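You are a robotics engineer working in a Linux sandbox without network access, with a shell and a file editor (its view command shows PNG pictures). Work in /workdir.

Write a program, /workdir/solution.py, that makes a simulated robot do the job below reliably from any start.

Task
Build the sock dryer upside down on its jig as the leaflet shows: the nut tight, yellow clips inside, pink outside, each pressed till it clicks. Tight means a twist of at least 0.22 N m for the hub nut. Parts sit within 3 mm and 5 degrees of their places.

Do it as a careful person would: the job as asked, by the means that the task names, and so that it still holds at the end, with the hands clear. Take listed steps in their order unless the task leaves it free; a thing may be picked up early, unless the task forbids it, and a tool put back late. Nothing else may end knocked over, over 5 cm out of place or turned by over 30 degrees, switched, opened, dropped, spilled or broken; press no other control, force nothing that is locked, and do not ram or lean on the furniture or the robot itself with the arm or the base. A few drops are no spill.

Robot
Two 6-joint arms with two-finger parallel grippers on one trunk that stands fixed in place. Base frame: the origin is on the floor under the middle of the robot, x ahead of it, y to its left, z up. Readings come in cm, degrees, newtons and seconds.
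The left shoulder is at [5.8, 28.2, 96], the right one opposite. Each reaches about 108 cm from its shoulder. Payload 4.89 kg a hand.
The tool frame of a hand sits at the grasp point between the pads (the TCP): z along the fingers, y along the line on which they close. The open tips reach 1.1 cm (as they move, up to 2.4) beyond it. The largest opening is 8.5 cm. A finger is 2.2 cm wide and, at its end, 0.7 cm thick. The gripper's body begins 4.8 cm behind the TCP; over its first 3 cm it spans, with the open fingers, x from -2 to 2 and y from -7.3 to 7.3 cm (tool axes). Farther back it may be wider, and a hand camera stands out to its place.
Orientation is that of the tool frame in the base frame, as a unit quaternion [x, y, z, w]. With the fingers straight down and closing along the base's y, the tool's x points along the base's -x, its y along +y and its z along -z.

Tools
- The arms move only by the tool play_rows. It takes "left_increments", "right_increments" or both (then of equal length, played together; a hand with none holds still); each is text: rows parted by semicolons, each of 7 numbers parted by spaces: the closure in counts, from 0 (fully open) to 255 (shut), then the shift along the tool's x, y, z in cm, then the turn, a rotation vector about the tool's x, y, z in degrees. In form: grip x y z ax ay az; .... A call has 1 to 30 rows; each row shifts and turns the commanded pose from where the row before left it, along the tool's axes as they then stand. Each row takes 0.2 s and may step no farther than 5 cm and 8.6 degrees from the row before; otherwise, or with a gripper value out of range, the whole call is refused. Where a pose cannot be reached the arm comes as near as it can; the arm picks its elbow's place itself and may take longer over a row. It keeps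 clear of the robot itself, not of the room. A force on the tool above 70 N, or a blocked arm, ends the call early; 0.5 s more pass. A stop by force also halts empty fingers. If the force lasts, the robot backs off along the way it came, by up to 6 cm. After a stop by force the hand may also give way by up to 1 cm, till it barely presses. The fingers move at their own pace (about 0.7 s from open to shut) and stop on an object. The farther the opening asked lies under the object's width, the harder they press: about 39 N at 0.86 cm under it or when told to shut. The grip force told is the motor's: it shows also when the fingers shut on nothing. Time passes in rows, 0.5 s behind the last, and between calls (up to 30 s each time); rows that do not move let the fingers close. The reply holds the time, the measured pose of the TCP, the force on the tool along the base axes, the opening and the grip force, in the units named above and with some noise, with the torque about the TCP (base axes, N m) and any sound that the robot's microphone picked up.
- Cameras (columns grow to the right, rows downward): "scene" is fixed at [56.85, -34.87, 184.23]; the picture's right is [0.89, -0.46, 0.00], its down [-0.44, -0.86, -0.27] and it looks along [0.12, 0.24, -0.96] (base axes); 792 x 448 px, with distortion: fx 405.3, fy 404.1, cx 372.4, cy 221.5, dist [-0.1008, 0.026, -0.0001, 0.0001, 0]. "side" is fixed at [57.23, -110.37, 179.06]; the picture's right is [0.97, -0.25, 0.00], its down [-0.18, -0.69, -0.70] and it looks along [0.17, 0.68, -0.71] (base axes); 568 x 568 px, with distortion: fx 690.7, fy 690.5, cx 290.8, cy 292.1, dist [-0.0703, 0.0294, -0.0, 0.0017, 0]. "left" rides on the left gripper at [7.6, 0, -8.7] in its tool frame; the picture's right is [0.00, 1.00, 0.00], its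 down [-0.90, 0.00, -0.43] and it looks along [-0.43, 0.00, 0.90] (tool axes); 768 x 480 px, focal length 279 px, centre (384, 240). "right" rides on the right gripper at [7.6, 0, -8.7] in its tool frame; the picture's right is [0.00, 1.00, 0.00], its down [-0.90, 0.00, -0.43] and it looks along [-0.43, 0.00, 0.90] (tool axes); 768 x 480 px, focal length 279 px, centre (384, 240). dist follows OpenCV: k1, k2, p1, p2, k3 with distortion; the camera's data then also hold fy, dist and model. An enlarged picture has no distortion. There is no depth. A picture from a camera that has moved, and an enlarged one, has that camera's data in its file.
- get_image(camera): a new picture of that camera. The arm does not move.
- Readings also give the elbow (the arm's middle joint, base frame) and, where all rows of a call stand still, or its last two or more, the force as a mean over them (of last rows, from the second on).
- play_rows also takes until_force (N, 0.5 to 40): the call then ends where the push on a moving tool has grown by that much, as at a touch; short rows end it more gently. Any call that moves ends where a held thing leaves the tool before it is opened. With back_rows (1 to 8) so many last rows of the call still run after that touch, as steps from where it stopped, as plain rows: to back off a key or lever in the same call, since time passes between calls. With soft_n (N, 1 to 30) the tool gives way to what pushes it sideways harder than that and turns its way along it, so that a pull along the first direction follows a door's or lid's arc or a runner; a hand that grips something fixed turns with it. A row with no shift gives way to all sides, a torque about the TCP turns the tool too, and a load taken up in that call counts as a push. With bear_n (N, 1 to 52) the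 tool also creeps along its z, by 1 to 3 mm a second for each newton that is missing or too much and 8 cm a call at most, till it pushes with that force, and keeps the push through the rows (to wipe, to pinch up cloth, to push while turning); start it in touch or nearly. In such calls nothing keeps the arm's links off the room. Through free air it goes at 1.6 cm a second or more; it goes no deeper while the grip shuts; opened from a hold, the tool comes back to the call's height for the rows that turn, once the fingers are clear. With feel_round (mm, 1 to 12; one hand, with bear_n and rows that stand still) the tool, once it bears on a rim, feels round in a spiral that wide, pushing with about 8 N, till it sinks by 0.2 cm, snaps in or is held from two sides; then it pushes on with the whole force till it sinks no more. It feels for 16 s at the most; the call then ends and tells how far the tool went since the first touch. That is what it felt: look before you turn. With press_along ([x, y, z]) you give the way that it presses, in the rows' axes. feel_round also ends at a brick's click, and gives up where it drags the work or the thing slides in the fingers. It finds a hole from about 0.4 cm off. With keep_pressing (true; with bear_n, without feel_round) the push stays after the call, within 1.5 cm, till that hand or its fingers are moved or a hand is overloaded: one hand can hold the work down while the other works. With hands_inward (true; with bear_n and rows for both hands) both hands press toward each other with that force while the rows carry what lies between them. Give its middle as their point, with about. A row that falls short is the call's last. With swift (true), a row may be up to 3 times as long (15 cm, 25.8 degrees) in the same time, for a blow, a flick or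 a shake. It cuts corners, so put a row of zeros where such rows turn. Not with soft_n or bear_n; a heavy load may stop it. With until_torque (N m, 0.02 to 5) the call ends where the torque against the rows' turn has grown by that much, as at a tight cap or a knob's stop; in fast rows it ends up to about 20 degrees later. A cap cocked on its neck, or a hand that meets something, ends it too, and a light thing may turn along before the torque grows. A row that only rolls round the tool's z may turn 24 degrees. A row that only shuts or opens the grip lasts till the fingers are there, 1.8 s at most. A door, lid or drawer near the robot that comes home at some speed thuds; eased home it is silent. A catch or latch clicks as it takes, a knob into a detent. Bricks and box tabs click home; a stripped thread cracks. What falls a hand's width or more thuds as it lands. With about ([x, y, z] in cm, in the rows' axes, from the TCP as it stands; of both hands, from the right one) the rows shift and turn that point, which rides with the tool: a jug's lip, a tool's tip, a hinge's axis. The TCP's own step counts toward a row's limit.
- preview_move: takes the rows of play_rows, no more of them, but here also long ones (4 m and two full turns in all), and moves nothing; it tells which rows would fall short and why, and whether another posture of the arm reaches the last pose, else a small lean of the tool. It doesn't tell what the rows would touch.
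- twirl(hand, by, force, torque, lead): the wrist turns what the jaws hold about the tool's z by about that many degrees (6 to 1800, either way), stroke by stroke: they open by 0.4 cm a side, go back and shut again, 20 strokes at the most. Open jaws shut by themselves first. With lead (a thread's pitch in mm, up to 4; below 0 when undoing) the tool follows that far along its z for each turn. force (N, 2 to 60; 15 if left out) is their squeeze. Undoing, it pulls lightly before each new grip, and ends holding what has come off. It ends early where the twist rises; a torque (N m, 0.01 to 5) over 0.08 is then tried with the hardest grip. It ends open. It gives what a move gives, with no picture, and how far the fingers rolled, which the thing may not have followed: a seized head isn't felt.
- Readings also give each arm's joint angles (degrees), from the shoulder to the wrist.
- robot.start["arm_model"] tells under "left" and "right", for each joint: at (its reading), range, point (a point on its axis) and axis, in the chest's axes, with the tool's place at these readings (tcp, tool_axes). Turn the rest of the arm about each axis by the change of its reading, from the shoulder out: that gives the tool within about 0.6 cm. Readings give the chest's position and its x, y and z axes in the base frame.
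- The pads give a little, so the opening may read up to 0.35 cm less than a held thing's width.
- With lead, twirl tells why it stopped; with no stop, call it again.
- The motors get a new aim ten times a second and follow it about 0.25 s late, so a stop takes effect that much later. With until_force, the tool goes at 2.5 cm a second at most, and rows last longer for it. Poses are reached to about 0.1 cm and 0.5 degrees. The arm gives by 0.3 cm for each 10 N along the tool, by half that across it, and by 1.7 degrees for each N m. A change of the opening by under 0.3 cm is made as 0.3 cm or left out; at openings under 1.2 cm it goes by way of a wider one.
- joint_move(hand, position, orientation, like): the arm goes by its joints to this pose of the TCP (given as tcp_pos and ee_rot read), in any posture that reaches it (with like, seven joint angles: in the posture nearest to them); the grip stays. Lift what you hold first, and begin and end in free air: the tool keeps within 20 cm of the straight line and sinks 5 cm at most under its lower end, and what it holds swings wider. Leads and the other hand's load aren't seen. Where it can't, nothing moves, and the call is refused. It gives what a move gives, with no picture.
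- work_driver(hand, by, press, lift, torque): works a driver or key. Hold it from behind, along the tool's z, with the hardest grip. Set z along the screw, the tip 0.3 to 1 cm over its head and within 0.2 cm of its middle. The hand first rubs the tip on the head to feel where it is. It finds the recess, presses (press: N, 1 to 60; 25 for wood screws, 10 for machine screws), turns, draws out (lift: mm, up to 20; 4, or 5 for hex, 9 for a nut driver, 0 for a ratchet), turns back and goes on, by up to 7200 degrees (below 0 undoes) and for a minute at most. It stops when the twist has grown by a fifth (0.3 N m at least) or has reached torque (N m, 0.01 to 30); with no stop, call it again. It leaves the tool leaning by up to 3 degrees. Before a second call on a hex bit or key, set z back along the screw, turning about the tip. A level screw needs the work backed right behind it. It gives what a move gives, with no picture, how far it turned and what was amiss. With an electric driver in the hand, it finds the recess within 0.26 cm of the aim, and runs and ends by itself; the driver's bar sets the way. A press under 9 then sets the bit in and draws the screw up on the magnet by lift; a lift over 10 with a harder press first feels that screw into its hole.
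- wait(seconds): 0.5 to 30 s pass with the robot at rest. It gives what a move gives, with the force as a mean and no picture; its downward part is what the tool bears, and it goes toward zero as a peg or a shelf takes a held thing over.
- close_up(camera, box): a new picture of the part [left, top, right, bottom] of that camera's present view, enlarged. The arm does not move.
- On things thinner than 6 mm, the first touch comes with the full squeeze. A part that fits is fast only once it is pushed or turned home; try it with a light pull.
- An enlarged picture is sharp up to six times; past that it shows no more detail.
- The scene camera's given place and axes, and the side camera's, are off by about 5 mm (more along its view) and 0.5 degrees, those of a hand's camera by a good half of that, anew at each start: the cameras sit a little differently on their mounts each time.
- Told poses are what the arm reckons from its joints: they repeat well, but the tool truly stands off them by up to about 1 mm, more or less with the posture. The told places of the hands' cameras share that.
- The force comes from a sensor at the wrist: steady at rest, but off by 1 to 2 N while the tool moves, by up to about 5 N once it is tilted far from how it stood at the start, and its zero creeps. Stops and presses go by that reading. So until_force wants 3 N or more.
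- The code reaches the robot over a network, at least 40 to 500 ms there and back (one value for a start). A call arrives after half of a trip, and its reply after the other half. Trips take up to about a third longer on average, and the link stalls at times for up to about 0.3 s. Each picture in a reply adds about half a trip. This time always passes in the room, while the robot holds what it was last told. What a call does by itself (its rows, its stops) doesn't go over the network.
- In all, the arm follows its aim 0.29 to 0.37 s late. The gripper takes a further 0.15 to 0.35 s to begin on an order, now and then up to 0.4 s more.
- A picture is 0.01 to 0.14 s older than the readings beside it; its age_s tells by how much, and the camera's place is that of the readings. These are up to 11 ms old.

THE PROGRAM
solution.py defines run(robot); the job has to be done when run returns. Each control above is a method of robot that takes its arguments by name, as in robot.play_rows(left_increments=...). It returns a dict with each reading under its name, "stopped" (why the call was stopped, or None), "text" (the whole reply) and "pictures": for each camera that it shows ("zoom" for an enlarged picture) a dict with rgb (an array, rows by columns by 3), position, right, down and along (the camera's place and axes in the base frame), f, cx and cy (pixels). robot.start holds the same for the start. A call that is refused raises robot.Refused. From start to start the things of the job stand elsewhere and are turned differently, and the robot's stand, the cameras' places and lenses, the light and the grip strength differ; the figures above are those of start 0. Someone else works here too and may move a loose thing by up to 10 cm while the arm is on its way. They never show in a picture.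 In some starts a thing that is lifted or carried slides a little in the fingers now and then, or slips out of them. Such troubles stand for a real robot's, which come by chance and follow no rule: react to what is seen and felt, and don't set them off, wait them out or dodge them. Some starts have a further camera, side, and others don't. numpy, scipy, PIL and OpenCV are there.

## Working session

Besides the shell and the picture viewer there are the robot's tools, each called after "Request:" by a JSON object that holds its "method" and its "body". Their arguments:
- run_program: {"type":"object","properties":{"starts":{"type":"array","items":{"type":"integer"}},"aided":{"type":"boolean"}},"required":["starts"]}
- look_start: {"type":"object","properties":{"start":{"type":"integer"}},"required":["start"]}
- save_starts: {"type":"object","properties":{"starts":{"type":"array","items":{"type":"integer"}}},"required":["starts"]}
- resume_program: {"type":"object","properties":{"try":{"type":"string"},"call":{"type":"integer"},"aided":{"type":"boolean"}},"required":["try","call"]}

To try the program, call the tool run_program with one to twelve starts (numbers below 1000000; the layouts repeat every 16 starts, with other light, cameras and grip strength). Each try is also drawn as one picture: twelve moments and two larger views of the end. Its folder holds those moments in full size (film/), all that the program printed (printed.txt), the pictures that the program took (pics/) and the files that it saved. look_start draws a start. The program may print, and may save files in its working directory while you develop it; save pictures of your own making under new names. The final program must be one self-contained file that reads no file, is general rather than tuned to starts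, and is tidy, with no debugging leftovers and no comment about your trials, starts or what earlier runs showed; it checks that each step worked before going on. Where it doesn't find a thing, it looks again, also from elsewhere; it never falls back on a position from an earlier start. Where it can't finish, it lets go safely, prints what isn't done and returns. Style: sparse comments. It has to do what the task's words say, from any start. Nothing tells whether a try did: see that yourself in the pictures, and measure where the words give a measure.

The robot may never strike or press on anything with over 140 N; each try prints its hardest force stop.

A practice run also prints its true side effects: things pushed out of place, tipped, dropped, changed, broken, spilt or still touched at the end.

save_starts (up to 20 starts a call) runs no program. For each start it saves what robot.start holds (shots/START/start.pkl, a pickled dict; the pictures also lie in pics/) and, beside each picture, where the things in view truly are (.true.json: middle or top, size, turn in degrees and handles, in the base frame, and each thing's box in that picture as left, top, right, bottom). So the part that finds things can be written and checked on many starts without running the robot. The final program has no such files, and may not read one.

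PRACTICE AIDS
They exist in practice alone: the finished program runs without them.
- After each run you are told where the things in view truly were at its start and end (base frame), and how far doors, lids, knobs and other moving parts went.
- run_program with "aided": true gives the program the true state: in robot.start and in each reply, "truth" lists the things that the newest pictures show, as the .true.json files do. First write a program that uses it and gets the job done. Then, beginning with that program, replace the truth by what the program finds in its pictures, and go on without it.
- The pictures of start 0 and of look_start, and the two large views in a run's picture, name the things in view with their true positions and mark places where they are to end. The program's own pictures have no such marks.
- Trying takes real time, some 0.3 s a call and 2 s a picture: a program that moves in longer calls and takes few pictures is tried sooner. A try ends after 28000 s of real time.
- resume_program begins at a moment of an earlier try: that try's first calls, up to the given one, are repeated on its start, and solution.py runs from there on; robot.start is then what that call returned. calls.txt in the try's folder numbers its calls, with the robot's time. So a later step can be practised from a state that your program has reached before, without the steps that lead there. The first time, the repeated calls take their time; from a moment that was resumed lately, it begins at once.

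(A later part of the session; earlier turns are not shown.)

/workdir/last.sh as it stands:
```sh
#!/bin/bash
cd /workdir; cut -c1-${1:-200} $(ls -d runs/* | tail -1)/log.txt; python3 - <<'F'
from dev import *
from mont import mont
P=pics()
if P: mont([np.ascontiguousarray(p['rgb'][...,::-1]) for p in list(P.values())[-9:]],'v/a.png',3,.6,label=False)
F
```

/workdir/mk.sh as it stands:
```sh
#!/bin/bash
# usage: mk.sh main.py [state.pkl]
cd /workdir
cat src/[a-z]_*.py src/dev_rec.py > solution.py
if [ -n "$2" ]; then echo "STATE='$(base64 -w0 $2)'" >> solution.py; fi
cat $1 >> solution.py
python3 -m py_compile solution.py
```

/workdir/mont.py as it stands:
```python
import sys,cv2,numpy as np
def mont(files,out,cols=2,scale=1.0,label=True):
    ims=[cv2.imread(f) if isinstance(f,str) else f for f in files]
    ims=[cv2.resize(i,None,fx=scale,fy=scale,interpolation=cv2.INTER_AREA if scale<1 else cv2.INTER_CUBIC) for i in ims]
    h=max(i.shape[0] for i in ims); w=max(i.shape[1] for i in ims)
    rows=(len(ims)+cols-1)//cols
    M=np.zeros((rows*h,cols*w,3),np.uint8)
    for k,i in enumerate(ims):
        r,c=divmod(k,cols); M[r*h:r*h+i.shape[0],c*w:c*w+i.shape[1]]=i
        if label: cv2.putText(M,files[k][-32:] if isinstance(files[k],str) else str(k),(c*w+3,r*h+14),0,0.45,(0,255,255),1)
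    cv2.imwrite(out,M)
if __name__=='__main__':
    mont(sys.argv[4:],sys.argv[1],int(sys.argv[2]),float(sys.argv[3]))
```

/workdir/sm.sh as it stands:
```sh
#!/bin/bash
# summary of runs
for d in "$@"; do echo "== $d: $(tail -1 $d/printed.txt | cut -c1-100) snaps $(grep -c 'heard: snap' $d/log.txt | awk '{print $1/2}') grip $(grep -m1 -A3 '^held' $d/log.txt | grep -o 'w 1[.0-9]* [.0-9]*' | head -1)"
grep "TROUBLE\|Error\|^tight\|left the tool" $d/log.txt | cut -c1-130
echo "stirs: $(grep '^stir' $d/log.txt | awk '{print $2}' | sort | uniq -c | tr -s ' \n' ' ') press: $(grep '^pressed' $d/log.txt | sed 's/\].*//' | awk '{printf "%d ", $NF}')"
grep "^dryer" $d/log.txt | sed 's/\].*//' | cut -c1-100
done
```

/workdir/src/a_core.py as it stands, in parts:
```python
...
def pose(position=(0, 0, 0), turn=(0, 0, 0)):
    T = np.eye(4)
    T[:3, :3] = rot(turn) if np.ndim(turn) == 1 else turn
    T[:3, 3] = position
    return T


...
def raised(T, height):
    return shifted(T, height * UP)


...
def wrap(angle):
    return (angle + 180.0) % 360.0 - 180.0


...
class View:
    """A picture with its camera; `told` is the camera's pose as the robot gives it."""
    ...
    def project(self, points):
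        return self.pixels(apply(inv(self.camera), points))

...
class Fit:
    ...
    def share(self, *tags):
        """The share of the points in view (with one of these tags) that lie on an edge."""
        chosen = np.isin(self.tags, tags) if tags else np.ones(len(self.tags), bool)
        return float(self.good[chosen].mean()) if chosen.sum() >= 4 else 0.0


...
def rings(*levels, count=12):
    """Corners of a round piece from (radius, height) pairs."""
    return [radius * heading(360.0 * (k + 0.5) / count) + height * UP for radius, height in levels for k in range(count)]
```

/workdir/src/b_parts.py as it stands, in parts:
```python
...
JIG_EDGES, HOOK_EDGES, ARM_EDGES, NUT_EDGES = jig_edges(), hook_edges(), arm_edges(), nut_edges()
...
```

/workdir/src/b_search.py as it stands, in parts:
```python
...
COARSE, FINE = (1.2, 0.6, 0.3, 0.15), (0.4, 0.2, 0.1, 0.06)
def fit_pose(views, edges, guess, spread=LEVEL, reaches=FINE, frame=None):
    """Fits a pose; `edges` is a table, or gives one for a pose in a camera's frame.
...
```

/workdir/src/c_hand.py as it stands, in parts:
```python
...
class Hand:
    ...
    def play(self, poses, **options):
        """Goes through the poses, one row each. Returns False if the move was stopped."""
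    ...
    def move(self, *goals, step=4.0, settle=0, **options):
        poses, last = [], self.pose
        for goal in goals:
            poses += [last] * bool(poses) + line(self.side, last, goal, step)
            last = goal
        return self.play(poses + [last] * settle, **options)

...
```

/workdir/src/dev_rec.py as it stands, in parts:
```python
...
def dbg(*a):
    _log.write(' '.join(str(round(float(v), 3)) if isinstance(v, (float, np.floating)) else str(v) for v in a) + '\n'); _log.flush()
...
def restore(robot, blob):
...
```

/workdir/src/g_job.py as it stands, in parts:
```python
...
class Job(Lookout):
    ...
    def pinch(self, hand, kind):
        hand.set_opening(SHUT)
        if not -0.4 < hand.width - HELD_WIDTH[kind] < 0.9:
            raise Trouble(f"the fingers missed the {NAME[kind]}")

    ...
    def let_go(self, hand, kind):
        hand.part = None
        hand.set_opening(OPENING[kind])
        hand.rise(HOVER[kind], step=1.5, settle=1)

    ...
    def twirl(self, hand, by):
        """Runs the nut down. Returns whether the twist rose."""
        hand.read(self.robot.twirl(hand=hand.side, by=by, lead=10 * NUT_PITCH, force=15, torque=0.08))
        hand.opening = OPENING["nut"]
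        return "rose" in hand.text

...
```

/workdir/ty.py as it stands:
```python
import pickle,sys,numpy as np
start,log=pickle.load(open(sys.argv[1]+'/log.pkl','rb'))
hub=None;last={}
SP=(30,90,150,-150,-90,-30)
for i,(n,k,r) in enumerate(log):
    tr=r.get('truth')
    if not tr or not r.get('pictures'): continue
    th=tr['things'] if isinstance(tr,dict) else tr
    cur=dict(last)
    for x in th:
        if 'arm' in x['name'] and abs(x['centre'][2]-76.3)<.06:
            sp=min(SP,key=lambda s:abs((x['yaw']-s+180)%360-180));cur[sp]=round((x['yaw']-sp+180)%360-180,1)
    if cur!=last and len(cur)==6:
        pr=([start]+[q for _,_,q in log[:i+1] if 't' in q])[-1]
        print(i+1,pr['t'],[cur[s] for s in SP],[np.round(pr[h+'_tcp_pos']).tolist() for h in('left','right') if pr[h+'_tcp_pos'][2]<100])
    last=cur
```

Request:
{"method": "run_program", "body": {"starts": [1,2,3,4], "aided": true}}

```text
start 1: the program ran to its end; ended at 1064 s after 514 calls; force stops 0; side effects: none; picture: runs/020_start1/film.png
truly, at the start (base frame, cm): dryer arm middle [70.6, 19.6, 74.7], turned 38.0 degrees; dryer arm middle [73.7, -22.8, 74.7], turned -44.0 degrees; dryer arm middle [101.2, 44.1, 74.7], turned 94.0 degrees; dryer arm middle [100.8, -11.3, 74.7], turned -111.0 degrees; dryer arm middle [101.9, 33.9, 74.7], turned -180.0 degrees; dryer arm middle [89.0, -43.5, 74.7], turned 171.0 degrees; hub nut middle [99.0, 22.1, 75.2], turned 127.0 degrees; yellow sock clip middle [85.0, 38.0, 78.0], turned -90.0 degrees; yellow sock clip middle [85.0, 32.5, 78.0], turned -90.0 degrees; yellow sock clip middle [85.0, 27.0, 78.0], turned -90.0 degrees; yellow sock clip middle [90.6, 38.0, 78.0], turned -90.0 degrees; yellow sock clip middle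 [90.6, 32.5, 78.0], turned -90.0 degrees; yellow sock clip middle [90.6, 27.0, 78.0], turned -90.0 degrees; pink sock clip middle [85.0, -25.0, 78.0], turned -90.0 degrees; pink sock clip middle [85.0, -30.5, 78.0], turned -90.0 degrees; pink sock clip middle [85.0, -36.0, 78.0], turned -90.0 degrees
truly, at the end (base frame, cm): dryer arm middle [83.3, 9.8, 76.3], turned 90.0 degrees; dryer arm middle [83.3, -7.7, 76.3], turned -89.0 degrees; dryer arm middle [90.9, 5.5, 76.3], turned 31.0 degrees; dryer arm middle [75.6, 5.4, 76.3], turned 151.0 degrees; dryer arm middle [90.9, -3.3, 76.3], turned -29.0 degrees; dryer arm middle [75.7, -3.4, 76.3], turned -150.0 degrees; hub nut middle [83.3, 1.0, 78.0], turned -32.0 degrees; yellow sock clip middle [75.4, -3.6, 79.4], turned 30.0 degrees; yellow sock clip middle [83.3, 10.1, 79.4], turned -90.0 degrees; yellow sock clip middle [91.2, 5.6, 79.4], turned -149.0 degrees; yellow sock clip middle [75.3, 5.5, 79.4], turned 150.0 degrees; yellow sock clip middle [83.3, -8.0, 79.4], turned 90.0 degrees; yellow sock clip middle [91.2, -3.5, 79.4], turned 151.0 degrees; pink sock clip middle [96.0, -6.2, 79.4], turned 151.0 degrees; pink sock clip middle [83.3, 15.7, 79.4], turned 90.0 degrees; pink sock clip middle [70.4, 8.2, 79.4], turned -28.0 degrees
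Trouble: the arm slipped out.
done

start 2: the program ran to its end; ended at 1205 s after 518 calls; force stops 0; side effects: none; picture: runs/020_start2/film.png
truly, at the start (base frame, cm): dryer arm middle [65.5, 10.4, 74.7], turned -27.0 degrees; dryer arm middle [63.8, -36.7, 74.7], turned -61.0 degrees; dryer arm middle [65.2, 3.1, 74.7], turned -3.0 degrees; dryer arm middle [67.0, -57.1, 74.7], turned -65.0 degrees; dryer arm middle [76.0, 30.4, 74.7], turned -90.0 degrees; dryer arm middle [84.3, -58.8, 74.7], turned -177.0 degrees; hub nut middle [96.3, -30.9, 75.2], turned -97.0 degrees; yellow sock clip middle [80.0, 23.0, 78.0], turned -90.0 degrees; yellow sock clip middle [80.0, 17.5, 78.0], turned -90.0 degrees; yellow sock clip middle [80.0, 12.0, 78.0], turned -90.0 degrees; yellow sock clip middle [85.6, 23.0, 78.0], turned -90.0 degrees; yellow sock clip middle [85.6, 17.5, 78.0], turned -90.0 degrees; yellow sock clip middle [85.6, 12.0, 78.0], turned -90.0 degrees; pink sock clip middle [80.0, -40.0, 78.0], turned -90.0 degrees; pink sock clip middle [80.0, -45.5, 78.0], turned -90.0 degrees; pink sock clip middle [80.0, -51.0, 78.0], turned -90.0 degrees
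truly, at the end (base frame, cm): dryer arm middle [70.7, -9.6, 76.3], turned 149.0 degrees; dryer arm middle [70.7, -18.5, 76.3], turned -149.0 degrees; dryer arm middle [78.3, -5.3, 76.3], turned 89.0 degrees; dryer arm middle [78.3, -22.9, 76.3], turned -90.0 degrees; dryer arm middle [85.9, -9.7, 76.3], turned 29.0 degrees; dryer arm middle [85.8, -18.4, 76.3], turned -30.0 degrees; hub nut middle [78.3, -14.0, 78.0], turned 142.0 degrees; yellow sock clip middle [70.5, -18.7, 79.4], turned 31.0 degrees; yellow sock clip middle [86.2, -9.6, 79.4], turned -151.0 degrees; yellow sock clip middle [86.1, -18.6, 79.4], turned 150.0 degrees; yellow sock clip middle [70.4, -9.4, 79.4], turned 150.0 degrees; yellow sock clip middle [78.3, -5.0, 79.4], turned -90.0 degrees; yellow sock clip middle [78.3, -23.2, 79.4], turned 91.0 degrees; pink sock clip middle [91.0, -6.8, 79.4], turned -151.0 degrees; pink sock clip middle [78.4, -28.8, 79.4], turned 91.0 degrees; pink sock clip middle [65.7, -21.6, 79.4], turned 30.0 degrees
Trouble: the arm isn't where it was.
done

start 3: the program ran to its end; ended at 908 s after 491 calls; force stops 0; side effects: none; picture: runs/020_start3/film.png
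truly, at the start (base frame, cm): dryer arm middle [72.7, 20.7, 74.7], turned -128.0 degrees; dryer arm middle [105.7, -39.1, 74.7], turned -27.0 degrees; dryer arm middle [64.1, 0.4, 74.7], turned -92.0 degrees; dryer arm middle [73.7, -44.2, 74.7], turned 160.0 degrees; dryer arm middle [102.4, 28.5, 74.7], turned 80.0 degrees; dryer arm middle [72.6, -28.1, 74.7], turned 107.0 degrees; hub nut middle [101.1, 13.7, 75.2], turned 108.0 degrees; yellow sock clip middle [85.0, 33.0, 78.0], turned -90.0 degrees; yellow sock clip middle [85.0, 27.5, 78.0], turned -90.0 degrees; yellow sock clip middle [85.0, 22.0, 78.0], turned -90.0 degrees; yellow sock clip middle [90.6, 33.0, 78.0], turned -90.0 degrees; yellow sock clip middle [90.6, 27.5, 78.0], turned -90.0 degrees; yellow sock clip middle [90.6, 22.0, 78.0], turned -90.0 degrees; pink sock clip middle [85.0, -30.0, 78.0], turned -90.0 degrees; pink sock clip middle [85.0, -35.5, 78.0], turned -90.0 degrees; pink sock clip middle [85.0, -41.0, 78.0], turned -90.0 degrees
truly, at the end (base frame, cm): dryer arm middle [90.6, 0.9, 76.3], turned 35.0 degrees; dryer arm middle [82.7, 4.8, 76.3], turned 95.0 degrees; dryer arm middle [75.5, 0.3, 76.3], turned 152.0 degrees; dryer arm middle [83.2, -12.8, 76.3], turned -90.0 degrees; dryer arm middle [91.1, -7.9, 76.3], turned -25.0 degrees; dryer arm middle [75.8, -8.7, 76.3], turned -147.0 degrees; hub nut middle [83.2, -4.0, 78.0], turned -163.0 degrees; yellow sock clip middle [75.5, -8.9, 79.4], turned 33.0 degrees; yellow sock clip middle [83.2, -13.1, 79.4], turned -90.0 degrees; yellow sock clip middle [91.4, -8.0, 79.4], turned 155.0 degrees; yellow sock clip middle [75.2, 0.4, 79.4], turned 152.0 degrees; yellow sock clip middle [82.7, 5.1, 79.4], turned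 -85.0 degrees; yellow sock clip middle [90.8, 1.1, 79.4], turned 35.0 degrees; pink sock clip middle [95.4, 4.3, 79.4], turned -145.0 degrees; pink sock clip middle [83.2, -18.7, 79.4], turned 91.0 degrees; pink sock clip middle [70.8, -11.9, 79.4], turned 33.0 degrees
Trouble: the arm isn't where it was.
Trouble: the pink clip isn't where it was.
ne 1611, in repeat
    step()
    ~~~~^^
  File "solution.py", line 1541, in straighten
    hub, swings = self.measure_dryer()
                  ~~~~~~~~~~~~~~~~~~^^
  File "solution.py", line 1288, in measure_dryer
    clip = self.built(kind)[spoke]
           ~~~~~~~~~~~~~~~~^^^^^^^
KeyError: -30

start 4: the program ran to its end; ended at 799 s after 452 calls; force stops 0; side effects: none; picture: runs/020_start4/film.png
truly, at the start (base frame, cm): dryer arm middle [70.2, 23.4, 74.7], turned 69.0 degrees; dryer arm middle [64.2, -24.6, 74.7], turned -71.0 degrees; dryer arm middle [93.5, 43.3, 74.7], turned -8.0 degrees; dryer arm middle [83.5, -17.9, 74.7], turned -159.0 degrees; dryer arm middle [73.3, 39.7, 74.7], turned 74.0 degrees; dryer arm middle [68.5, -42.5, 74.7], turned 95.0 degrees; hub nut middle [106.8, 34.5, 75.2], turned -164.0 degrees; yellow sock clip middle [80.0, 38.0, 78.0], turned -90.0 degrees; yellow sock clip middle [80.0, 32.5, 78.0], turned -90.0 degrees; yellow sock clip middle [80.0, 27.0, 78.0], turned -90.0 degrees; yellow sock clip middle [85.6, 38.0, 78.0], turned -90.0 degrees; yellow sock clip middle [85.6, 32.5, 78.0], turned -90.0 degrees; yellow sock clip middle [85.6, 27.0, 78.0], turned -90.0 degrees; pink sock clip middle [80.0, -25.0, 78.0], turned -90.0 degrees; pink sock clip middle [80.0, -30.5, 78.0], turned -90.0 degrees; pink sock clip middle [80.0, -36.0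, 78.0], turned -90.0 degrees
truly, at the end (base frame, cm): dryer arm middle [78.3, 9.8, 76.3], turned 90.0 degrees; dryer arm middle [70.7, 5.4, 76.3], turned 150.0 degrees; dryer arm middle [86.0, 5.4, 76.3], turned 30.0 degrees; dryer arm middle [78.2, -7.8, 76.3], turned -91.0 degrees; dryer arm middle [70.8, -3.3, 76.3], turned -150.0 degrees; dryer arm middle [67.8, -42.6, 74.7], turned 101.0 degrees; hub nut middle [106.8, 34.5, 75.2], turned -164.0 degrees; yellow sock clip middle [80.0, 38.0, 78.0], turned -90.0 degrees; yellow sock clip middle [80.0, 32.5, 78.0], turned -90.0 degrees; yellow sock clip middle [80.0, 27.0, 78.0], turned -90.0 degrees; yellow sock clip middle [85.6, 38.0, 78.0], turned -90.0 degrees; yellow sock clip middle [85.6, 32.5, 78.0], turned -90.0 degrees; yellow sock clip middle [85.6, 27.0, 78.0], turned -90.0 degrees; pink sock clip middle [80.0, -25.0, 78.0], turned -90.0 degrees; pink sock clip middle [80.0, -30.5, 78.0], turned -90.0 degrees; pink sock clip middle [80.0, -36.0, 78.0], turned -90.0 degrees
Trouble: the arm didn't come up.
Trouble: no arm in sight.
Trouble: the arm isn't where it was.
Trouble: no arm in sight.
Trouble: the arm didn't come up.
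Trouble: no arm in sight.
Trouble: no arm in sight.
Trouble: no arm in sight.
Trouble: no arm in sight.
Trouble: no arm in sight.
Trouble: no arm in sight.
^
  File "solution.py", line 1621, in build
    self.repeat(self.add_arm, lambda: len(self.built("arm")) == 6, 16)
    ~~~~~~~~~~~^^^^^^^^^^^^^^^^^^^^^^^^^^^^^^^^^^^^^^^^^^^^^^^^^^^^^^^
  File "solution.py", line 1618, in repeat
    raise Trouble("too many tries")
<run_path>.Trouble: too many tries
```

```bash
cd /workdir; ./sm.sh runs/020_*; grep -v "close_up\|get_image" runs/020_start4/log.txt | grep -B22 -A22 -m1 TROUBLE | cut -c1-250
```

```text
== runs/020_start1: done snaps 12 grip w 1.4 45.0
   #100 play_ l t 185.3 [83.22, 7.45, 79.19] F [0.0, -0.5, 2.4] M [0.03, -0.03, -0.01] w 0.0 36.0 {'bear_n': 4, 'press_along': [0.
TROUBLE the arm slipped out
tight 0.55
stirs:  7 0.07 5 0.13 2 0.2  press: 13 22 28 18 25 22 15 28 17 13 19 28 
dryer [-0.043 -0.033 -0.652  0.566 -0.443 -0.789  0.112 -1.725  0.458
dryer [-0.014 -0.016  0.028  0.377 -0.644 -0.97  -0.063  0.153  0.347
dryer [-0.008 -0.025  0.084  0.415 -0.564  0.538  0.004  0.186  0.344
== runs/020_start2: done snaps 12 grip w 1.41 45.0
TROUBLE the arm isn't where it was
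tight 0.69
stirs:  9 0.07 1 0.13 1 0.2  press: 22 12 16 21 20 15 23 27 18 29 17 18 
dryer [-0.101  0.016  0.193  1.589  1.023  2.141  2.922  1.278  0.154
dryer [-0.097  0.02   0.178  1.605  1.043  2.185 -0.943  1.266  0.155
dryer [-0.099  0.022  0.159  1.61   1.058 -0.922 -0.911  1.318  0.167
dryer [-0.096  0.017  0.102 -0.923  1.148 -0.888 -0.885  1.362  0.249
dryer [-0.059 -0.041  0.133 -0.633  1.24  -0.909 -1.218 -1.219  0.355
dryer [-0.057 -0.037  0.128 -0.64  -0.848 -0.882 -1.192 -1.228  0.333
dryer [-0.038 -0.043  0.22  -0.652 -0.823 -0.94  -1.399  0.248  0.194
dryer [-0.045 -0.027  0.155 -0.665 -0.789 -0.83   0.629  0.373  0.173
== runs/020_start3:  snaps 12 grip w 1.41 40.9
TROUBLE the arm isn't where it was
tight 0.55
TROUBLE the pink clip isn't where it was
KeyError: -30
stirs:  12 0.07 3 0.13 2 0.2 2 0.3  press: 26 16 20 28 19 25 24 18 26 26 27 14 
dryer [-0.104  0.033 -0.516  5.448  5.403  2.157  3.593  0.376  0.447
dryer [-0.103  0.036 -0.527  5.454  5.42   2.189  3.619  0.38   0.445
== runs/020_start4:  snaps 0 grip w 1.4 46.8
   #49 play_ r t 87.2 [68.67, -44.94, 78.03] F [0.4, -0.3, -0.3] M [0.05, 0.06, -0.01] w 0.0 37.2  ['stopped in row 2 (right hand)
TROUBLE the arm didn't come up
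TROUBLE no arm in sight
TROUBLE the arm isn't where it was
TROUBLE no arm in sight
   #187 play_ l t 324.2 [72.66, 37.31, 78.02] F [-0.4, -0.2, -0.3] M [0.02, -0.05, -0.03] w 0.0 37.7  ['stopped in row 2 (left han
TROUBLE the arm didn't come up
TROUBLE no arm in sight
TROUBLE no arm in sight
TROUBLE no arm in sight
TROUBLE no arm in sight
TROUBLE no arm in sight
TROUBLE no arm in sight
stirs:  1 0.07  press: 
held arm [ 0.01   0.008 -0.003  0.15   0.003  0.028] 0.81 163 T:est-true [-0.07  0.03 -0.  ] yaw 0.2 tilt 0.4/1
jig [ 0.01   0.033  0.018 -0.033 -0.006  0.022] [1.0, 0.66, 0.81, 0.69]
   #35 play_ r t 64.7 [72.81, 4.15, 79.76] F [-0.4, -0.8, -0.2] M [0.12, -0.05, 0.01] w 1.4 47.1  
   #36 play_ r t 65.8 [72.73, 4.18, 79.61] F [-0.6, -0.2, 0.1] M [0.02, -0.09, 0.01] w 1.4 47.1  
off [-0.005  0.01   1.41 ]
   #37 play_ r t 68.5 [72.79, 4.2, 78.21] F [0.3, -0.5, 1.6] M [0.08, 0.03, 0.01] w 1.4 46.9 {'until_force': 6} ["stopped in row 9 (right hand): the force on the tool changed by as much as was asked; the commanded pose now lies on the row's line, as 
off [0.084 0.03  0.049]
   #38 play_ r t 70.0 [72.79, 4.2, 78.21] F [0.4, -0.6, 1.0] M [0.08, 0.06, 0.01] w 2.36 0.1  
   #39 play_ r t 71.3 [72.75, 4.2, 81.18] F [0.9, -0.9, -0.2] M [0.13, 0.12, -0.01] w 2.36 0.1  
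measure arm [-0.045  0.035 -0.012 -0.008 -0.015  0.102] 0.9 170 T:est-true [-0.06  0.04 -0.  ] yaw 0.2 tilt 0.0/0
seated [ 0.057 -0.019 -0.011] [-0.     0.017  0.102]
checkpoint 40
   #41 play_ r t 77.0 [72.1, -42.41, 89.54] F [0.1, -0.2, 0.4] M [0.04, 0.03, -0.01] w 2.36 0.1  
locate arm [(array([ 69.019, -48.948]), 95, [0.82, 1.0, 1.0, 0.57]), (array([ 67.83 , -36.006]), -85, [0.82, 1.0, 0.15, 0.03])]
plan arm 4.451 right (array([4.   , 0.   , 2.559]), array([-1.,  0.,  0.]), array([ 0.,  0., -1.]), array([78.21 , -1.312, 75.593]), -90)
   #43 play_ r t 81.4 [68.82, -45.06, 79.55] F [0.1, -0.9, 0.3] M [0.12, 0.0, 0.0] w 2.36 0.1  
measure arm [-0.029  0.027 -0.004 -0.015 -0.002  0.009] 0.941 170 T:est-true [-0.1   0.05 -0.02] yaw 0.3 tilt 0.0/0
   #45 play_ r t 82.4 [68.72, -44.96, 79.05] F [0.3, 0.0, 0.2] M [0.01, 0.05, 0.02] w 2.36 0.1  
   #46 play_ r t 84.1 [68.62, -44.96, 76.53] F [0.4, -0.3, 1.0] M [0.04, 0.05, 0.0] w 2.36 0.2 {'until_force': 5} 
measure arm [ 0.02  -0.013  0.008 -0.006 -0.001  0.002] 1.0 120 T:est-true [-0.09  0.04 -0.01] yaw 0.3 tilt 0.0/0
   #48 play_ r t 85.9 [68.62, -44.96, 76.52] F [0.6, -0.3, 1.1] M [0.05, 0.09, 0.0] w 1.4 47.3  
   #49 play_ r t 87.2 [68.67, -44.94, 78.03] F [0.4, -0.3, -0.3] M [0.05, 0.06, -0.01] w 0.0 37.2  ['stopped in row 2 (right hand): the held thing left the tool; the commanded pose is now the measured one']
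TROUBLE the arm didn't come up
   #50 wait r t 88.3 [68.67, -44.94, 78.01] F [0.3, -0.3, -0.6] M [0.05, 0.04, -0.01] w 0.0 37.8 {'seconds': 0.5} 
   #51 wait r t 89.4 [68.67, -44.94, 78.01] F [0.5, -0.4, -0.5] M [0.06, 0.06, -0.02] w 0.0 37.8 {'seconds': 0.5} 
checkpoint 51
   #52 play_ r t 93.5 [71.89, -42.48, 89.01] F [-0.2, -1.4, 0.0] M [0.18, -0.03, 0.01] w 2.4 0.0  
spots arm [ 68.458 -42.443  74.   ] [array([ 67.766, -42.592,  75.5  ])]
   #54 play_ r t 95.3 [76.72, -42.65, 90.5] F [-0.6, -1.1, 0.1] M [0.15, -0.07, 0.0] w 2.4 0.1  
   #56 play_ r t 96.9 [69.8, -50.59, 90.51] F [0.0, 0.4, 0.4] M [-0.05, 0.01, 0.0] w 2.4 0.0  
   #58 play_ r t 98.8 [69.83, -34.65, 90.48] F [0.1, -0.6, 0.0] M [0.09, 0.01, 0.0] w 2.4 0.0  
inspect arm [ 67.766 -42.592  75.5  ] (array([[  0.185,   0.982,   0.03 ,  66.484],
       [ -0.983,   0.185,   0.01 , -36.278],
       [  0.005,  -0.031,   0.999,  74.165]]), 0.46345029239766083, 684, 'T:est-true [-0.09 -0.06  0.2 ] yaw -0.3 tilt 1.8/90')
   #60 play_ r t 102.9 [40.12, -37.97, 103.96] F [0.8, -0.6, -0.2] M [0.09, 0.11, -0.01] w 2.4 0.0  
spots arm None [array([ 67.931, -42.212,  75.5  ])]
   #62 play_ l t 107.5 [71.18, -0.96, 88.95] F [-0.4, 0.0, 0.1] M [0.01, -0.04, 0.01] w 8.52 0.0  
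spots arm [68.379  0.951 73.994] [array([ 67.483, -39.719,  75.5  ])]
   #64 play_ l t 110.0 [89.85, 1.25, 89.38] F [-2.0, -2.4, 0.8] M [0.31, -0.21, 0.12] w 8.52 0.1  
spots arm [90.379  0.96  73.991] []
   #66 play_ l t 113.2 [71.57, 28.19, 88.97] F [-0.2, -0.7, 0.6] M [0.1, -0.03, 0.02] w 8.52 0.1  
spots arm [68.367 28.951 73.993] []
   #68 play_ l t 115.5 [93.71, 28.45, 88.89] F [-0.3, -0.7, 0.0] M [0.11, -0.03, 0.0] w 8.52 0.1  
spots arm [90.367 28.96  73.99 ] []
   #70 play_ l t 120.2 [39.95, 37.85, 104.03] F [0.3, -0.7, -0.2] M [0.13, 0.04, 0.0] w 8.52 0.1  
```

```bash
cd /workdir; for s in 1 2 3; do echo $s; python3 ty.py runs/020_start$s; grep "^tight\|^nut" -B1 runs/020_start$s/log.txt | grep "#" | cut -c1-30 | tr '\n' ' '; echo;  grep "^seated" runs/020_start$s/log.txt; done
```

```text
1
181 316.6 [0.0, -1.0, 0.0, 0.0, 0.0, 0.0] [[90.0, -3.0, 81.0]]
215 406.6 [-1.0, -1.0, -1.0, 1.0, 0.0, 0.0] [[83.0, 1.0, 83.0]]
222 466.3 [0.0, 0.0, 0.0, 0.0, -1.0, 0.0] [[83.0, 1.0, 83.0]]
229 526.1 [0.0, -1.0, 0.0, 1.0, -1.0, 0.0] [[83.0, 1.0, 83.0]]
241 575.9 [0.0, -1.0, -1.0, 0.0, -1.0, 0.0] [[91.0, 27.0, 85.0]]
278 633.1 [-1.0, -1.0, -1.0, 0.0, -1.0, 0.0] [[91.0, 6.0, 86.0]]
300 667.0 [0.0, -1.0, -1.0, 0.0, -1.0, 0.0] [[83.0, 10.0, 86.0]]
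363 777.4 [0.0, -1.0, -1.0, 1.0, -1.0, 1.0] [[75.0, 6.0, 86.0]]
385 822.1 [1.0, -1.0, -1.0, 1.0, -1.0, 0.0] [[96.0, 8.0, 86.0]]
429 897.7 [0.0, -1.0, -1.0, 0.0, -1.0, 0.0] [[83.0, 16.0, 86.0]]
449 935.5 [0.0, -1.0, -1.0, 0.0, -2.0, 0.0] [[83.0, -14.0, 87.0]]
504 1037.9 [1.0, 0.0, -1.0, 0.0, 1.0, 1.0] []
514 1063.1 [1.0, 0.0, 1.0, 0.0, 1.0, 1.0] []
   #215 close_up left    #222 close_up left    #229 close_up left    #237 play_ l t 568.7 [83.27 
seated [-0.121 -0.041 -0.007] [ 0.     0.024 -0.241]
seated [-0.012  0.007 -0.002] [-0.    -0.009 -0.06 ]
seated [ 0.024 -0.075 -0.004] [ 0.    -0.001 -0.31 ]
seated [-0.098 -0.08   0.007] [-0.001  0.005 -0.111]
seated [ 0.014 -0.039 -0.006] [ 0.002  0.015 -0.081]
seated [0.016 0.082 0.002] [-0.     0.012  0.069]
2
152 314.3 [1.0, 0.0, 1.0, 0.0, 1.0, 0.0] [[85.0, -10.0, 81.0]]
173 389.5 [0.0, 0.0, 2.0, 1.0, 1.0, 0.0] [[78.0, -14.0, 83.0]]
180 450.2 [0.0, 0.0, 1.0, 0.0, 1.0, 0.0] [[78.0, -14.0, 83.0]]
187 511.8 [1.0, 0.0, 1.0, 0.0, 1.0, 0.0] [[78.0, -14.0, 83.0]]
198 562.6 [1.0, 1.0, 2.0, 2.0, 2.0, 1.0] [[80.0, 12.0, 85.0]]
216 593.1 [1.0, 1.0, 2.0, 2.0, 2.0, 0.0] [[86.0, -18.0, 86.0]]
235 627.5 [1.0, 1.0, 2.0, 2.0, 2.0, 1.0] [[86.0, -9.0, 86.0]]
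254 662.4 [2.0, 1.0, 2.0, 2.0, 2.0, 1.0] [[78.0, -23.0, 87.0]]
276 705.1 [2.0, 0.0, 2.0, 2.0, 2.0, 1.0] [[78.0, -5.0, 86.0]]
297 745.6 [2.0, 0.0, 2.0, 3.0, 2.0, 1.0] [[71.0, -19.0, 86.0]]
317 781.8 [2.0, 0.0, 1.0, 3.0, 2.0, 1.0] [[70.0, -9.0, 86.0]]
339 822.8 [2.0, 0.0, 1.0, 3.0, 2.0, 0.0] [[91.0, -21.0, 86.0]]
402 936.0 [2.0, 1.0, 1.0, 3.0, 2.0, 0.0] [[78.0, 1.0, 86.0]]
442 1014.2 [2.0, 1.0, 2.0, 3.0, 2.0, 0.0] [[65.0, -7.0, 87.0]]
456 1053.6 [2.0, 1.0, 2.0, -1.0, 2.0, 0.0] []
466 1077.7 [2.0, 1.0, -1.0, -1.0, 2.0, 0.0] []
476 1102.5 [-1.0, 1.0, -1.0, -1.0, 2.0, 0.0] []
486 1126.0 [0.0, 1.0, -1.0, -1.0, -1.0, 1.0] []
496 1150.2 [-1.0, -1.0, -1.0, -1.0, -1.0, 1.0] []
506 1173.8 [0.0, -1.0, -1.0, -1.0, 0.0, 1.0] []
518 1204.4 [-1.0, -1.0, -1.0, 1.0, 0.0, 0.0] []
   #173 close_up right    #180 close_up right    #187 close_up right    #194 play_ r t 555.5 [78.15 
seated [ 0.061  0.081 -0.01 ] [ 0.     0.019 -0.203]
seated [ 0.018  0.079 -0.005] [ 0.001  0.023 -0.004]
seated [-0.007  0.019 -0.01 ] [ 0.001  0.024 -0.093]
seated [ 0.027 -0.1    0.004] [-0.001  0.01  -0.308]
seated [-0.034  0.068 -0.018] [-0.001  0.022  0.581]
seated [0.063 0.002 0.004] [ 0.001  0.008 -0.18 ]
3
155 262.3 [0.0, 0.0, 0.0, 0.0, 0.0, 0.0] [[88.0, -6.0, 82.0]]
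189 338.8 [0.0, 0.0, -1.0, 0.0, 0.0, 0.0] [[83.0, -4.0, 83.0]]
196 395.1 [0.0, 0.0, -1.0, -1.0, 0.0, 0.0] [[83.0, -4.0, 83.0]]
203 450.9 [0.0, 0.0, -1.0, -1.0, -1.0, 0.0] [[83.0, -4.0, 83.0]]
214 496.6 [5.0, 5.0, 2.0, 4.0, 1.0, 5.0] [[91.0, 22.0, 85.0]]
233 521.3 [5.0, 5.0, 3.0, 4.0, 1.0, 5.0] [[91.0, 1.0, 86.0]]
273 578.6 [6.0, 5.0, 3.0, 4.0, 0.0, 5.0] [[83.0, -13.0, 86.0]]
295 610.7 [5.0, 5.0, 3.0, 4.0, 1.0, 6.0] [[83.0, 5.0, 86.0]]
392 761.2 [5.0, 5.0, 3.0, 4.0, 0.0, 5.0] [[96.0, 4.0, 86.0]]
413 791.5 [5.0, 5.0, 2.0, 3.0, 0.0, 5.0] [[83.0, -19.0, 87.0]]
435 821.8 [5.0, 5.0, 2.0, 4.0, 0.0, 5.0] [[82.0, 11.0, 86.0]]
456 852.5 [5.0, 5.0, 2.0, 3.0, 0.0, 5.0] [[71.0, -12.0, 87.0]]
   #189 close_up left    #196 close_up left    #203 close_up left    #210 play_ l t 489.7 [83.22 
seated [-0.031  0.019 -0.012] [ 0.    -0.018 -0.161]
seated [-0.093 -0.238  0.004] [-0.001  0.001  0.114]
seated [0.022 0.018 0.001] [0.    0.003 0.376]
seated [-0.007 -0.034 -0.012] [ 0.    -0.022  0.415]
seated [-0.083 -0.033  0.01 ] [0.    0.    0.125]
seated [-0.019  0.032 -0.013] [0.    0.026 0.292]
```

```bash
cd /workdir; for s in 3 2; do grep -B12 -A4 "^tight" runs/020_start$s/log.txt | cut -c1-260; done; grep "twirl" runs/020_start3/log.txt | cut -c1-420;  grep -B12 "TROUBLE" runs/020_start1/log.txt | cut -c1-200
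```

```text
   #201 play_ l t 445.2 [83.29, -3.9, 83.66] F [0.4, -0.1, -0.6] M [0.03, 0.02, -0.02] w 5.21 0.1  
checkpoint 201
   #202 play_ l t 450.9 [83.29, -4.03, 83.11] F [0.5, -0.1, 0.0] M [0.03, 0.05, -0.03] w 5.21 0.0  
   #203 close_up left
nut [-0.001  0.022 -0.001  0.014  0.052 -0.   ] 0.932 [-0.001  0.022  0.279] T:est-true [-0.04 -0.    0.08] yaw 18.0 tilt 0.0/0
   #204 play_ l t 451.9 [83.26, -3.98, 82.93] F [0.3, -0.4, -0.2] M [0.05, 0.02, -0.02] w 5.21 0.1  
   #205 play_ l t 453.8 [83.28, -3.97, 79.97] F [0.5, 0.0, -0.2] M [0.02, 0.05, -0.02] w 5.21 0.0 {'until_force': 5} 
   #206 twirl l t 483.4 [83.31, -3.94, 79.84] F [0.5, -0.3, -0.6] M [0.07, 0.04, -0.01] w 5.21 0.1 {'by': 720, 'lead': 2.0, 'force': 15, 'torque': 0.08} ['fingers rolled: 322.0', 'strokes: 4', 'stopped: the twist at the wrist rose to the torque asked for']
   #207 play_ l t 486.2 [83.24, -4.02, 79.64] F [0.2, 0.1, -0.3] M [0.0, 0.0, -0.05] w 5.21 0.1 {'until_force': 5} 
   #208 wait r t 487.3 [39.83, -38.13, 103.62] F [0.0, 0.6, 0.1] M [-0.07, -0.03, -0.01] w 2.35 0.1 {'seconds': 0.5} 
   #209 play_ l t 488.8 [83.25, -4.0, 79.65] F [0.7, 1.1, -0.1] M [0.01, 0.06, -0.03] w 3.57 40.8  
   #210 play_ l t 489.7 [83.22, -3.9, 79.64] F [-1.3, 3.2, 0.7] M [0.08, 0.0, 0.5] w 3.53 41.0  
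tight 0.55
   #211 play_ l t 491.2 [83.22, -3.99, 79.63] F [0.3, -0.1, -0.5] M [0.03, 0.04, -0.04] w 5.21 0.1  
   #212 play_ l t 492.6 [83.23, -4.0, 83.13] F [0.1, 0.1, -0.5] M [0.0, -0.01, -0.03] w 5.21 0.1  
checkpoint 212
plan yellow 2.769 left (array([0. , 0. , 5.8]), array([ 0.94 , -0.   , -0.342]), array([-0.342,  0.   , -0.94 ]), array([91.149,  0.526, 76.006]), 30)
   #185 play_ r t 505.8 [78.36, -14.0, 83.45] F [0.3, 0.2, -0.6] M [-0.03, 0.06, -0.01] w 5.21 0.0  
checkpoint 185
   #186 play_ r t 511.8 [78.21, -14.11, 83.19] F [-1.0, 0.2, -0.7] M [-0.02, -0.12, -0.01] w 5.21 0.1  
   #187 close_up right
nut [ 0.072  0.004 -0.013 -0.165  0.084 -0.   ] 0.919 [0.072 0.004 0.257] T:est-true [-0.1  -0.06  0.06] yaw 74.0 tilt 0.2/0
   #188 play_ r t 513.6 [78.36, -13.97, 82.88] F [-0.6, 0.8, 0.0] M [-0.11, -0.07, 0.01] w 5.21 0.0  
   #189 play_ r t 515.9 [78.19, -14.09, 79.95] F [-0.1, 1.2, -0.1] M [-0.16, -0.02, 0.0] w 5.21 0.0 {'until_force': 5} 
   #190 twirl r t 547.2 [78.32, -14.0, 79.87] F [-0.4, 0.9, -0.1] M [-0.14, -0.04, 0.0] w 5.21 0.1 {'by': 720, 'lead': 2.0, 'force': 15, 'torque': 0.08} ['fingers rolled: 309.0', 'strokes: 4', 'stopped: the twist at the wrist rose to the torque asked for']
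   #191 play_ r t 550.8 [78.2, -14.04, 79.6] F [0.1, 0.2, -0.5] M [-0.02, 0.02, -0.01] w 5.21 0.0 {'until_force': 5} 
   #192 wait r t 552.2 [78.2, -14.04, 79.61] F [0.0, 0.4, -0.7] M [-0.04, 0.02, 0.0] w 5.21 0.0 {'seconds': 0.5} 
   #193 play_ r t 554.2 [78.2, -14.05, 79.62] F [0.0, -0.2, -0.6] M [0.05, 0.05, 0.01] w 3.53 44.9  
   #194 play_ r t 555.5 [78.15, -14.04, 79.63] F [-1.0, 2.0, -0.4] M [-0.03, -0.11, 0.69] w 3.53 44.5  
tight 0.69
   #195 play_ r t 557.5 [78.24, -14.08, 79.63] F [-0.1, 0.1, -0.8] M [-0.01, 0.0, 0.0] w 5.17 0.1  
   #196 play_ r t 559.3 [78.2, -14.05, 83.11] F [-0.9, 0.5, -1.0] M [-0.06, -0.11, -0.01] w 5.17 0.0  
checkpoint 196
plan yellow 2.154 right (array([0. , 0. , 5.8]), array([-0.985,  0.   , -0.174]), array([ 0.174,  0.   , -0.985]), array([ 86.242, -18.618,  75.994]), -30)
   #185 twirl l t 333.9 [83.25, -3.89, 80.85] F [0.3, 0.1, -0.2] M [-0.02, 0.04, 0.0] w 5.25 0.0 {'by': 400, 'lead': 2.0, 'force': 15, 'torque': 0.08} ['fingers rolled: 400.0', 'strokes: 4']
   #192 twirl l t 386.9 [83.29, -3.94, 80.63] F [0.5, -0.3, -0.2] M [0.07, 0.06, -0.01] w 5.21 0.0 {'by': 720, 'lead': 2.0, 'force': 15, 'torque': 0.08} ['fingers rolled: 720.0', 'strokes: 5']
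   #199 twirl l t 442.6 [83.28, -3.89, 80.18] F [0.6, 0.1, -0.2] M [-0.01, 0.07, -0.01] w 5.21 0.0 {'by': 720, 'lead': 2.0, 'force': 15, 'torque': 0.08} ['fingers rolled: 720.0', 'strokes: 5']
   #206 twirl l t 483.4 [83.31, -3.94, 79.84] F [0.5, -0.3, -0.6] M [0.07, 0.04, -0.01] w 5.21 0.1 {'by': 720, 'lead': 2.0, 'force': 15, 'torque': 0.08} ['fingers rolled: 322.0', 'strokes: 4', 'stopped: the twist at the wrist rose to the torque asked for']
held arm [-0.018 -0.021  0.034  0.141  0.103  0.064] 1.0 109 T:est-true [-0.05  0.01  0.05] yaw -0.4 tilt 0.2/0
   #94 play_ l t 177.1 [83.31, 7.43, 80.73] F [-0.6, 0.2, -0.1] M [-0.03, -0.1, 0.01] w 1.4 44.8  
   #95 get_image left
   #96 close_up left
held arm [-0.071  0.045 -0.049 -0.282  4.007  0.289] 0.474 175 T:est-true [-0.06 -0.02  0.91] yaw 0.2 tilt 4.2/9
jig [-0.049  0.021  0.014  0.01  -0.073 -0.28 ] [0.88, 0.36, 0.76, 0.42]
   #97 play_ l t 179.2 [83.29, 7.4, 79.77] F [-0.5, -0.4, -0.2] M [0.06, -0.07, 0.01] w 1.4 44.7  
   #98 play_ l t 180.5 [83.28, 7.33, 79.64] F [-0.4, 0.7, 2.0] M [0.31, -0.13, -0.04] w 1.4 44.6  
off [0.002 0.009 1.452]
   #99 play_ l t 182.7 [83.32, 7.24, 78.92] F [-1.2, -0.1, 1.6] M [0.05, -0.01, -0.04] w 1.4 44.9 {'until_force': 6} ["stopped in row 8 (left hand): the force on the tool changed by as much as was ask
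off [ 0.033 -0.106  0.772]
   #100 play_ l t 185.3 [83.22, 7.45, 79.19] F [0.0, -0.5, 2.4] M [0.03, -0.03, -0.01] w 0.0 36.0 {'bear_n': 4, 'press_along': [0.069, -0.01, 0.998]} ['stopped in row 10 (left hand): the held thing le
TROUBLE the arm slipped out
```

```bash
cd /workdir; cat > t3.py <<'F'
def peek(job,tag):
    corners = job.overview.project(job.jig[:3,3] + np.array(rings((18, 0))))
    box = np.clip([corners.min(0), corners.max(0)], 0, job.overview.size).astype(int)
    r=job.robot.close_up(camera="scene", box=box.ravel().tolist())
    view=View(r["pictures"]["zoom"]);view.camera=job.scene_shift@view.told
    h,f=fit_pose([view],HOOK_EDGES,job.jig,(0.05,0.05,0.02,.05,.05,4),(0.8,)+FINE)
    dbg(tag,'hook',f.x,f.share(),[(round(wrap(x['yaw']*6+180)/6),x['tilt']) for x in r['truth'] if 'arm' in x['name']],[(x['centre'],x['yaw'],x['tilt']) for x in r['truth'] if 'nut' in x['name']])
def main(robot):
    job=restore(robot,STATE)
    hand=job.hands[0]
    peek(job,'start')
    job.twirl(hand,720)
    peek(job,'twirled')
    hand.move(raised(hand.pose,-0.2),until_force=5)
    job.pinch(hand,'nut')
    peek(job,'pinched')
    for k in range(5):
        hand.play([hand.pose @ pose(turn=(0, 0, 2.5))]*2)
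        peek(job,'step')
    job.let_go(hand,'nut')
    peek(job,'free')
F
./mk.sh t3.py runs/020_start3/state_201.pkl
```

```text
(no output)
```

Request:
{"method": "resume_program", "body": {"try": "runs/020_start3", "call": 205, "aided": true}}

```text
start 3: the program ran to its end; ended at 496 s after 20 calls; force stops 0; side effects: none; picture: runs/021_start3/film.png
truly, at the start (base frame, cm): dryer arm middle [72.7, 20.7, 74.7], turned -128.0 degrees; dryer arm middle [105.7, -39.1, 74.7], turned -27.0 degrees; dryer arm middle [64.1, 0.4, 74.7], turned -92.0 degrees; dryer arm middle [73.7, -44.2, 74.7], turned 160.0 degrees; dryer arm middle [102.4, 28.5, 74.7], turned 80.0 degrees; dryer arm middle [72.6, -28.1, 74.7], turned 107.0 degrees; hub nut middle [101.1, 13.7, 75.2], turned 108.0 degrees; yellow sock clip middle [85.0, 33.0, 78.0], turned -90.0 degrees; yellow sock clip middle [85.0, 27.5, 78.0], turned -90.0 degrees; yellow sock clip middle [85.0, 22.0, 78.0], turned -90.0 degrees; yellow sock clip middle [90.6, 33.0, 78.0], turned -90.0 degrees; yellow sock clip middle [90.6, 27.5, 78.0], turned -90.0 degrees; yellow sock clip middle [90.6, 22.0, 78.0], turned -90.0 degrees; pink sock clip middle [85.0, -30.0, 78.0], turned -90.0 degrees; pink sock clip middle [85.0, -35.5, 78.0], turned -90.0 degrees; pink sock clip middle [85.0, -41.0, 78.0], turned -90.0 degrees
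truly, at the end (base frame, cm): dryer arm middle [90.7, 0.9, 76.3], turned 35.0 degrees; dryer arm middle [82.9, 4.8, 76.3], turned 94.0 degrees; dryer arm middle [75.7, 0.3, 76.3], turned 152.0 degrees; dryer arm middle [83.8, -12.7, 76.3], turned -85.0 degrees; dryer arm middle [91.0, -8.3, 76.3], turned -29.0 degrees; dryer arm middle [75.8, -8.4, 76.3], turned -149.0 degrees; hub nut middle [83.3, -3.9, 78.0], turned -163.0 degrees; yellow sock clip middle [85.0, 33.0, 78.0], turned -90.0 degrees; yellow sock clip middle [85.0, 27.5, 78.0], turned -90.0 degrees; yellow sock clip middle [85.0, 22.0, 78.0], turned -90.0 degrees; yellow sock clip middle [90.6, 33.0, 78.0], turned -90.0 degrees; yellow sock clip middle [90.6, 27.5, 78.0], turned -90.0 degrees; yellow sock clip middle [90.6, 22.0, 78.0], turned -90.0 degrees; pink sock clip middle [85.0, -30.0, 78.0], turned -90.0 degrees; pink sock clip middle [85.0, -35.5, 78.0], turned -90.0 degrees; pink sock clip middle [85.0, -41.0, 78.0], turned -90.0 degrees
```

```bash
cd /workdir; ./last.sh 250 | grep -v close_up
```

```text
   #1 get_image scene
start hook [-0.    -0.003  0.     0.     0.    -0.641] 0.203 [(0, 0), (0, 0), (-1, 0), (-1, 0), (0, 0), (-1, 0)] [([83.3, -4.0, 78.2], 162.0, 0)]
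   #3 twirl l t 484.6 [83.34, -3.89, 79.83] F [0.5, -0.3, -0.7] M [0.04, 0.04, -0.03] w 5.27 0.1 {'by': 720, 'lead': 2.0, 'force': 15, 'torque': 0.08} ['fingers rolled: 322.0', 'strokes: 4', 'stopped: the twist at the wrist rose to the torque asked f
twirled hook [ 0.    -0.001  0.     0.     0.     0.249] 0.162 [(5, 0), (4, 0), (2, 0), (5, 0), (1, 0), (0, 0)] [([83.3, -4.0, 78.0], -158.0, 0)]
   #5 play_ l t 485.6 [83.35, -3.88, 79.7] F [0.2, -0.1, -0.6] M [0.02, 0.02, -0.02] w 5.27 0.1 {'until_force': 5} 
   #6 play_ l t 487.1 [83.35, -3.88, 79.67] F [0.6, 0.0, 0.0] M [-0.03, 0.04, -0.03] w 3.57 40.6  
pinched hook [-0.     0.004 -0.    -0.     0.     0.284] 0.189 [(5, 0), (4, 0), (2, 0), (5, 0), (1, 0), (0, 0)] [([83.3, -4.0, 78.0], -158.0, 0)]
   #8 play_ l t 488.3 [83.34, -3.8, 79.67] F [0.2, 2.2, -0.2] M [0.07, 0.05, 0.3] w 3.57 41.2  
step hook [-0.    -0.     0.     0.    -0.    -0.821] 0.162 [(5, 0), (4, 0), (2, 0), (5, 0), (1, 0), (1, 0)] [([83.3, -3.9, 78.0], -159.0, 0)]
   #10 play_ l t 489.5 [83.34, -3.8, 79.67] F [0.4, 3.1, 0.0] M [0.0, 0.07, 0.32] w 3.57 40.8  
step hook [ 0.     0.001 -0.    -0.     0.    -0.844] 0.149 [(5, 0), (4, 0), (2, 0), (5, 0), (1, 0), (1, 0)] [([83.3, -3.9, 78.0], -162.0, 0)]
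   #12 play_ l t 490.7 [83.34, -3.79, 79.67] F [-0.1, 3.0, -0.2] M [0.02, 0.04, 0.77] w 3.57 40.7  
step hook [ 0.     0.    -0.    -0.    -0.    -0.996] 0.095 [(5, 0), (4, 0), (2, 0), (5, 0), (1, 0), (1, 0)] [([83.3, -3.9, 78.0], -164.0, 0)]
   #14 play_ l t 491.9 [83.34, -3.84, 79.67] F [0.6, 2.2, -0.3] M [0.05, 0.05, 0.67] w 3.57 41.0  
step hook [ 0.     0.003 -0.    -0.     0.    -1.005] 0.135 [(5, 0), (4, 0), (2, 0), (5, 0), (1, 0), (1, 0)] [([83.3, -3.9, 78.0], -164.0, 0)]
   #16 play_ l t 493.1 [83.36, -3.9, 79.68] F [0.3, 2.2, -0.3] M [0.08, 0.04, 0.62] w 3.57 41.1  
step hook [-0.    -0.002  0.     0.    -0.    -0.989] 0.108 [(5, 0), (4, 0), (2, 0), (5, 0), (1, 0), (1, 0)] [([83.3, -3.9, 78.0], -164.0, 0)]
   #18 play_ l t 494.8 [83.36, -3.91, 79.68] F [0.4, 0.1, -0.5] M [0.0, 0.04, -0.02] w 5.21 0.1  
   #19 play_ l t 496.2 [83.33, -3.89, 83.23] F [0.2, -0.1, -0.5] M [0.01, 0.01, -0.02] w 5.21 0.1  
free hook [-0.    -0.003  0.     0.    -0.    -0.771] 0.122 [(5, 0), (4, 0), (2, 0), (5, 0), (1, 0), (1, 0)] [([83.3, -3.9, 78.0], -163.0, 0)]
```

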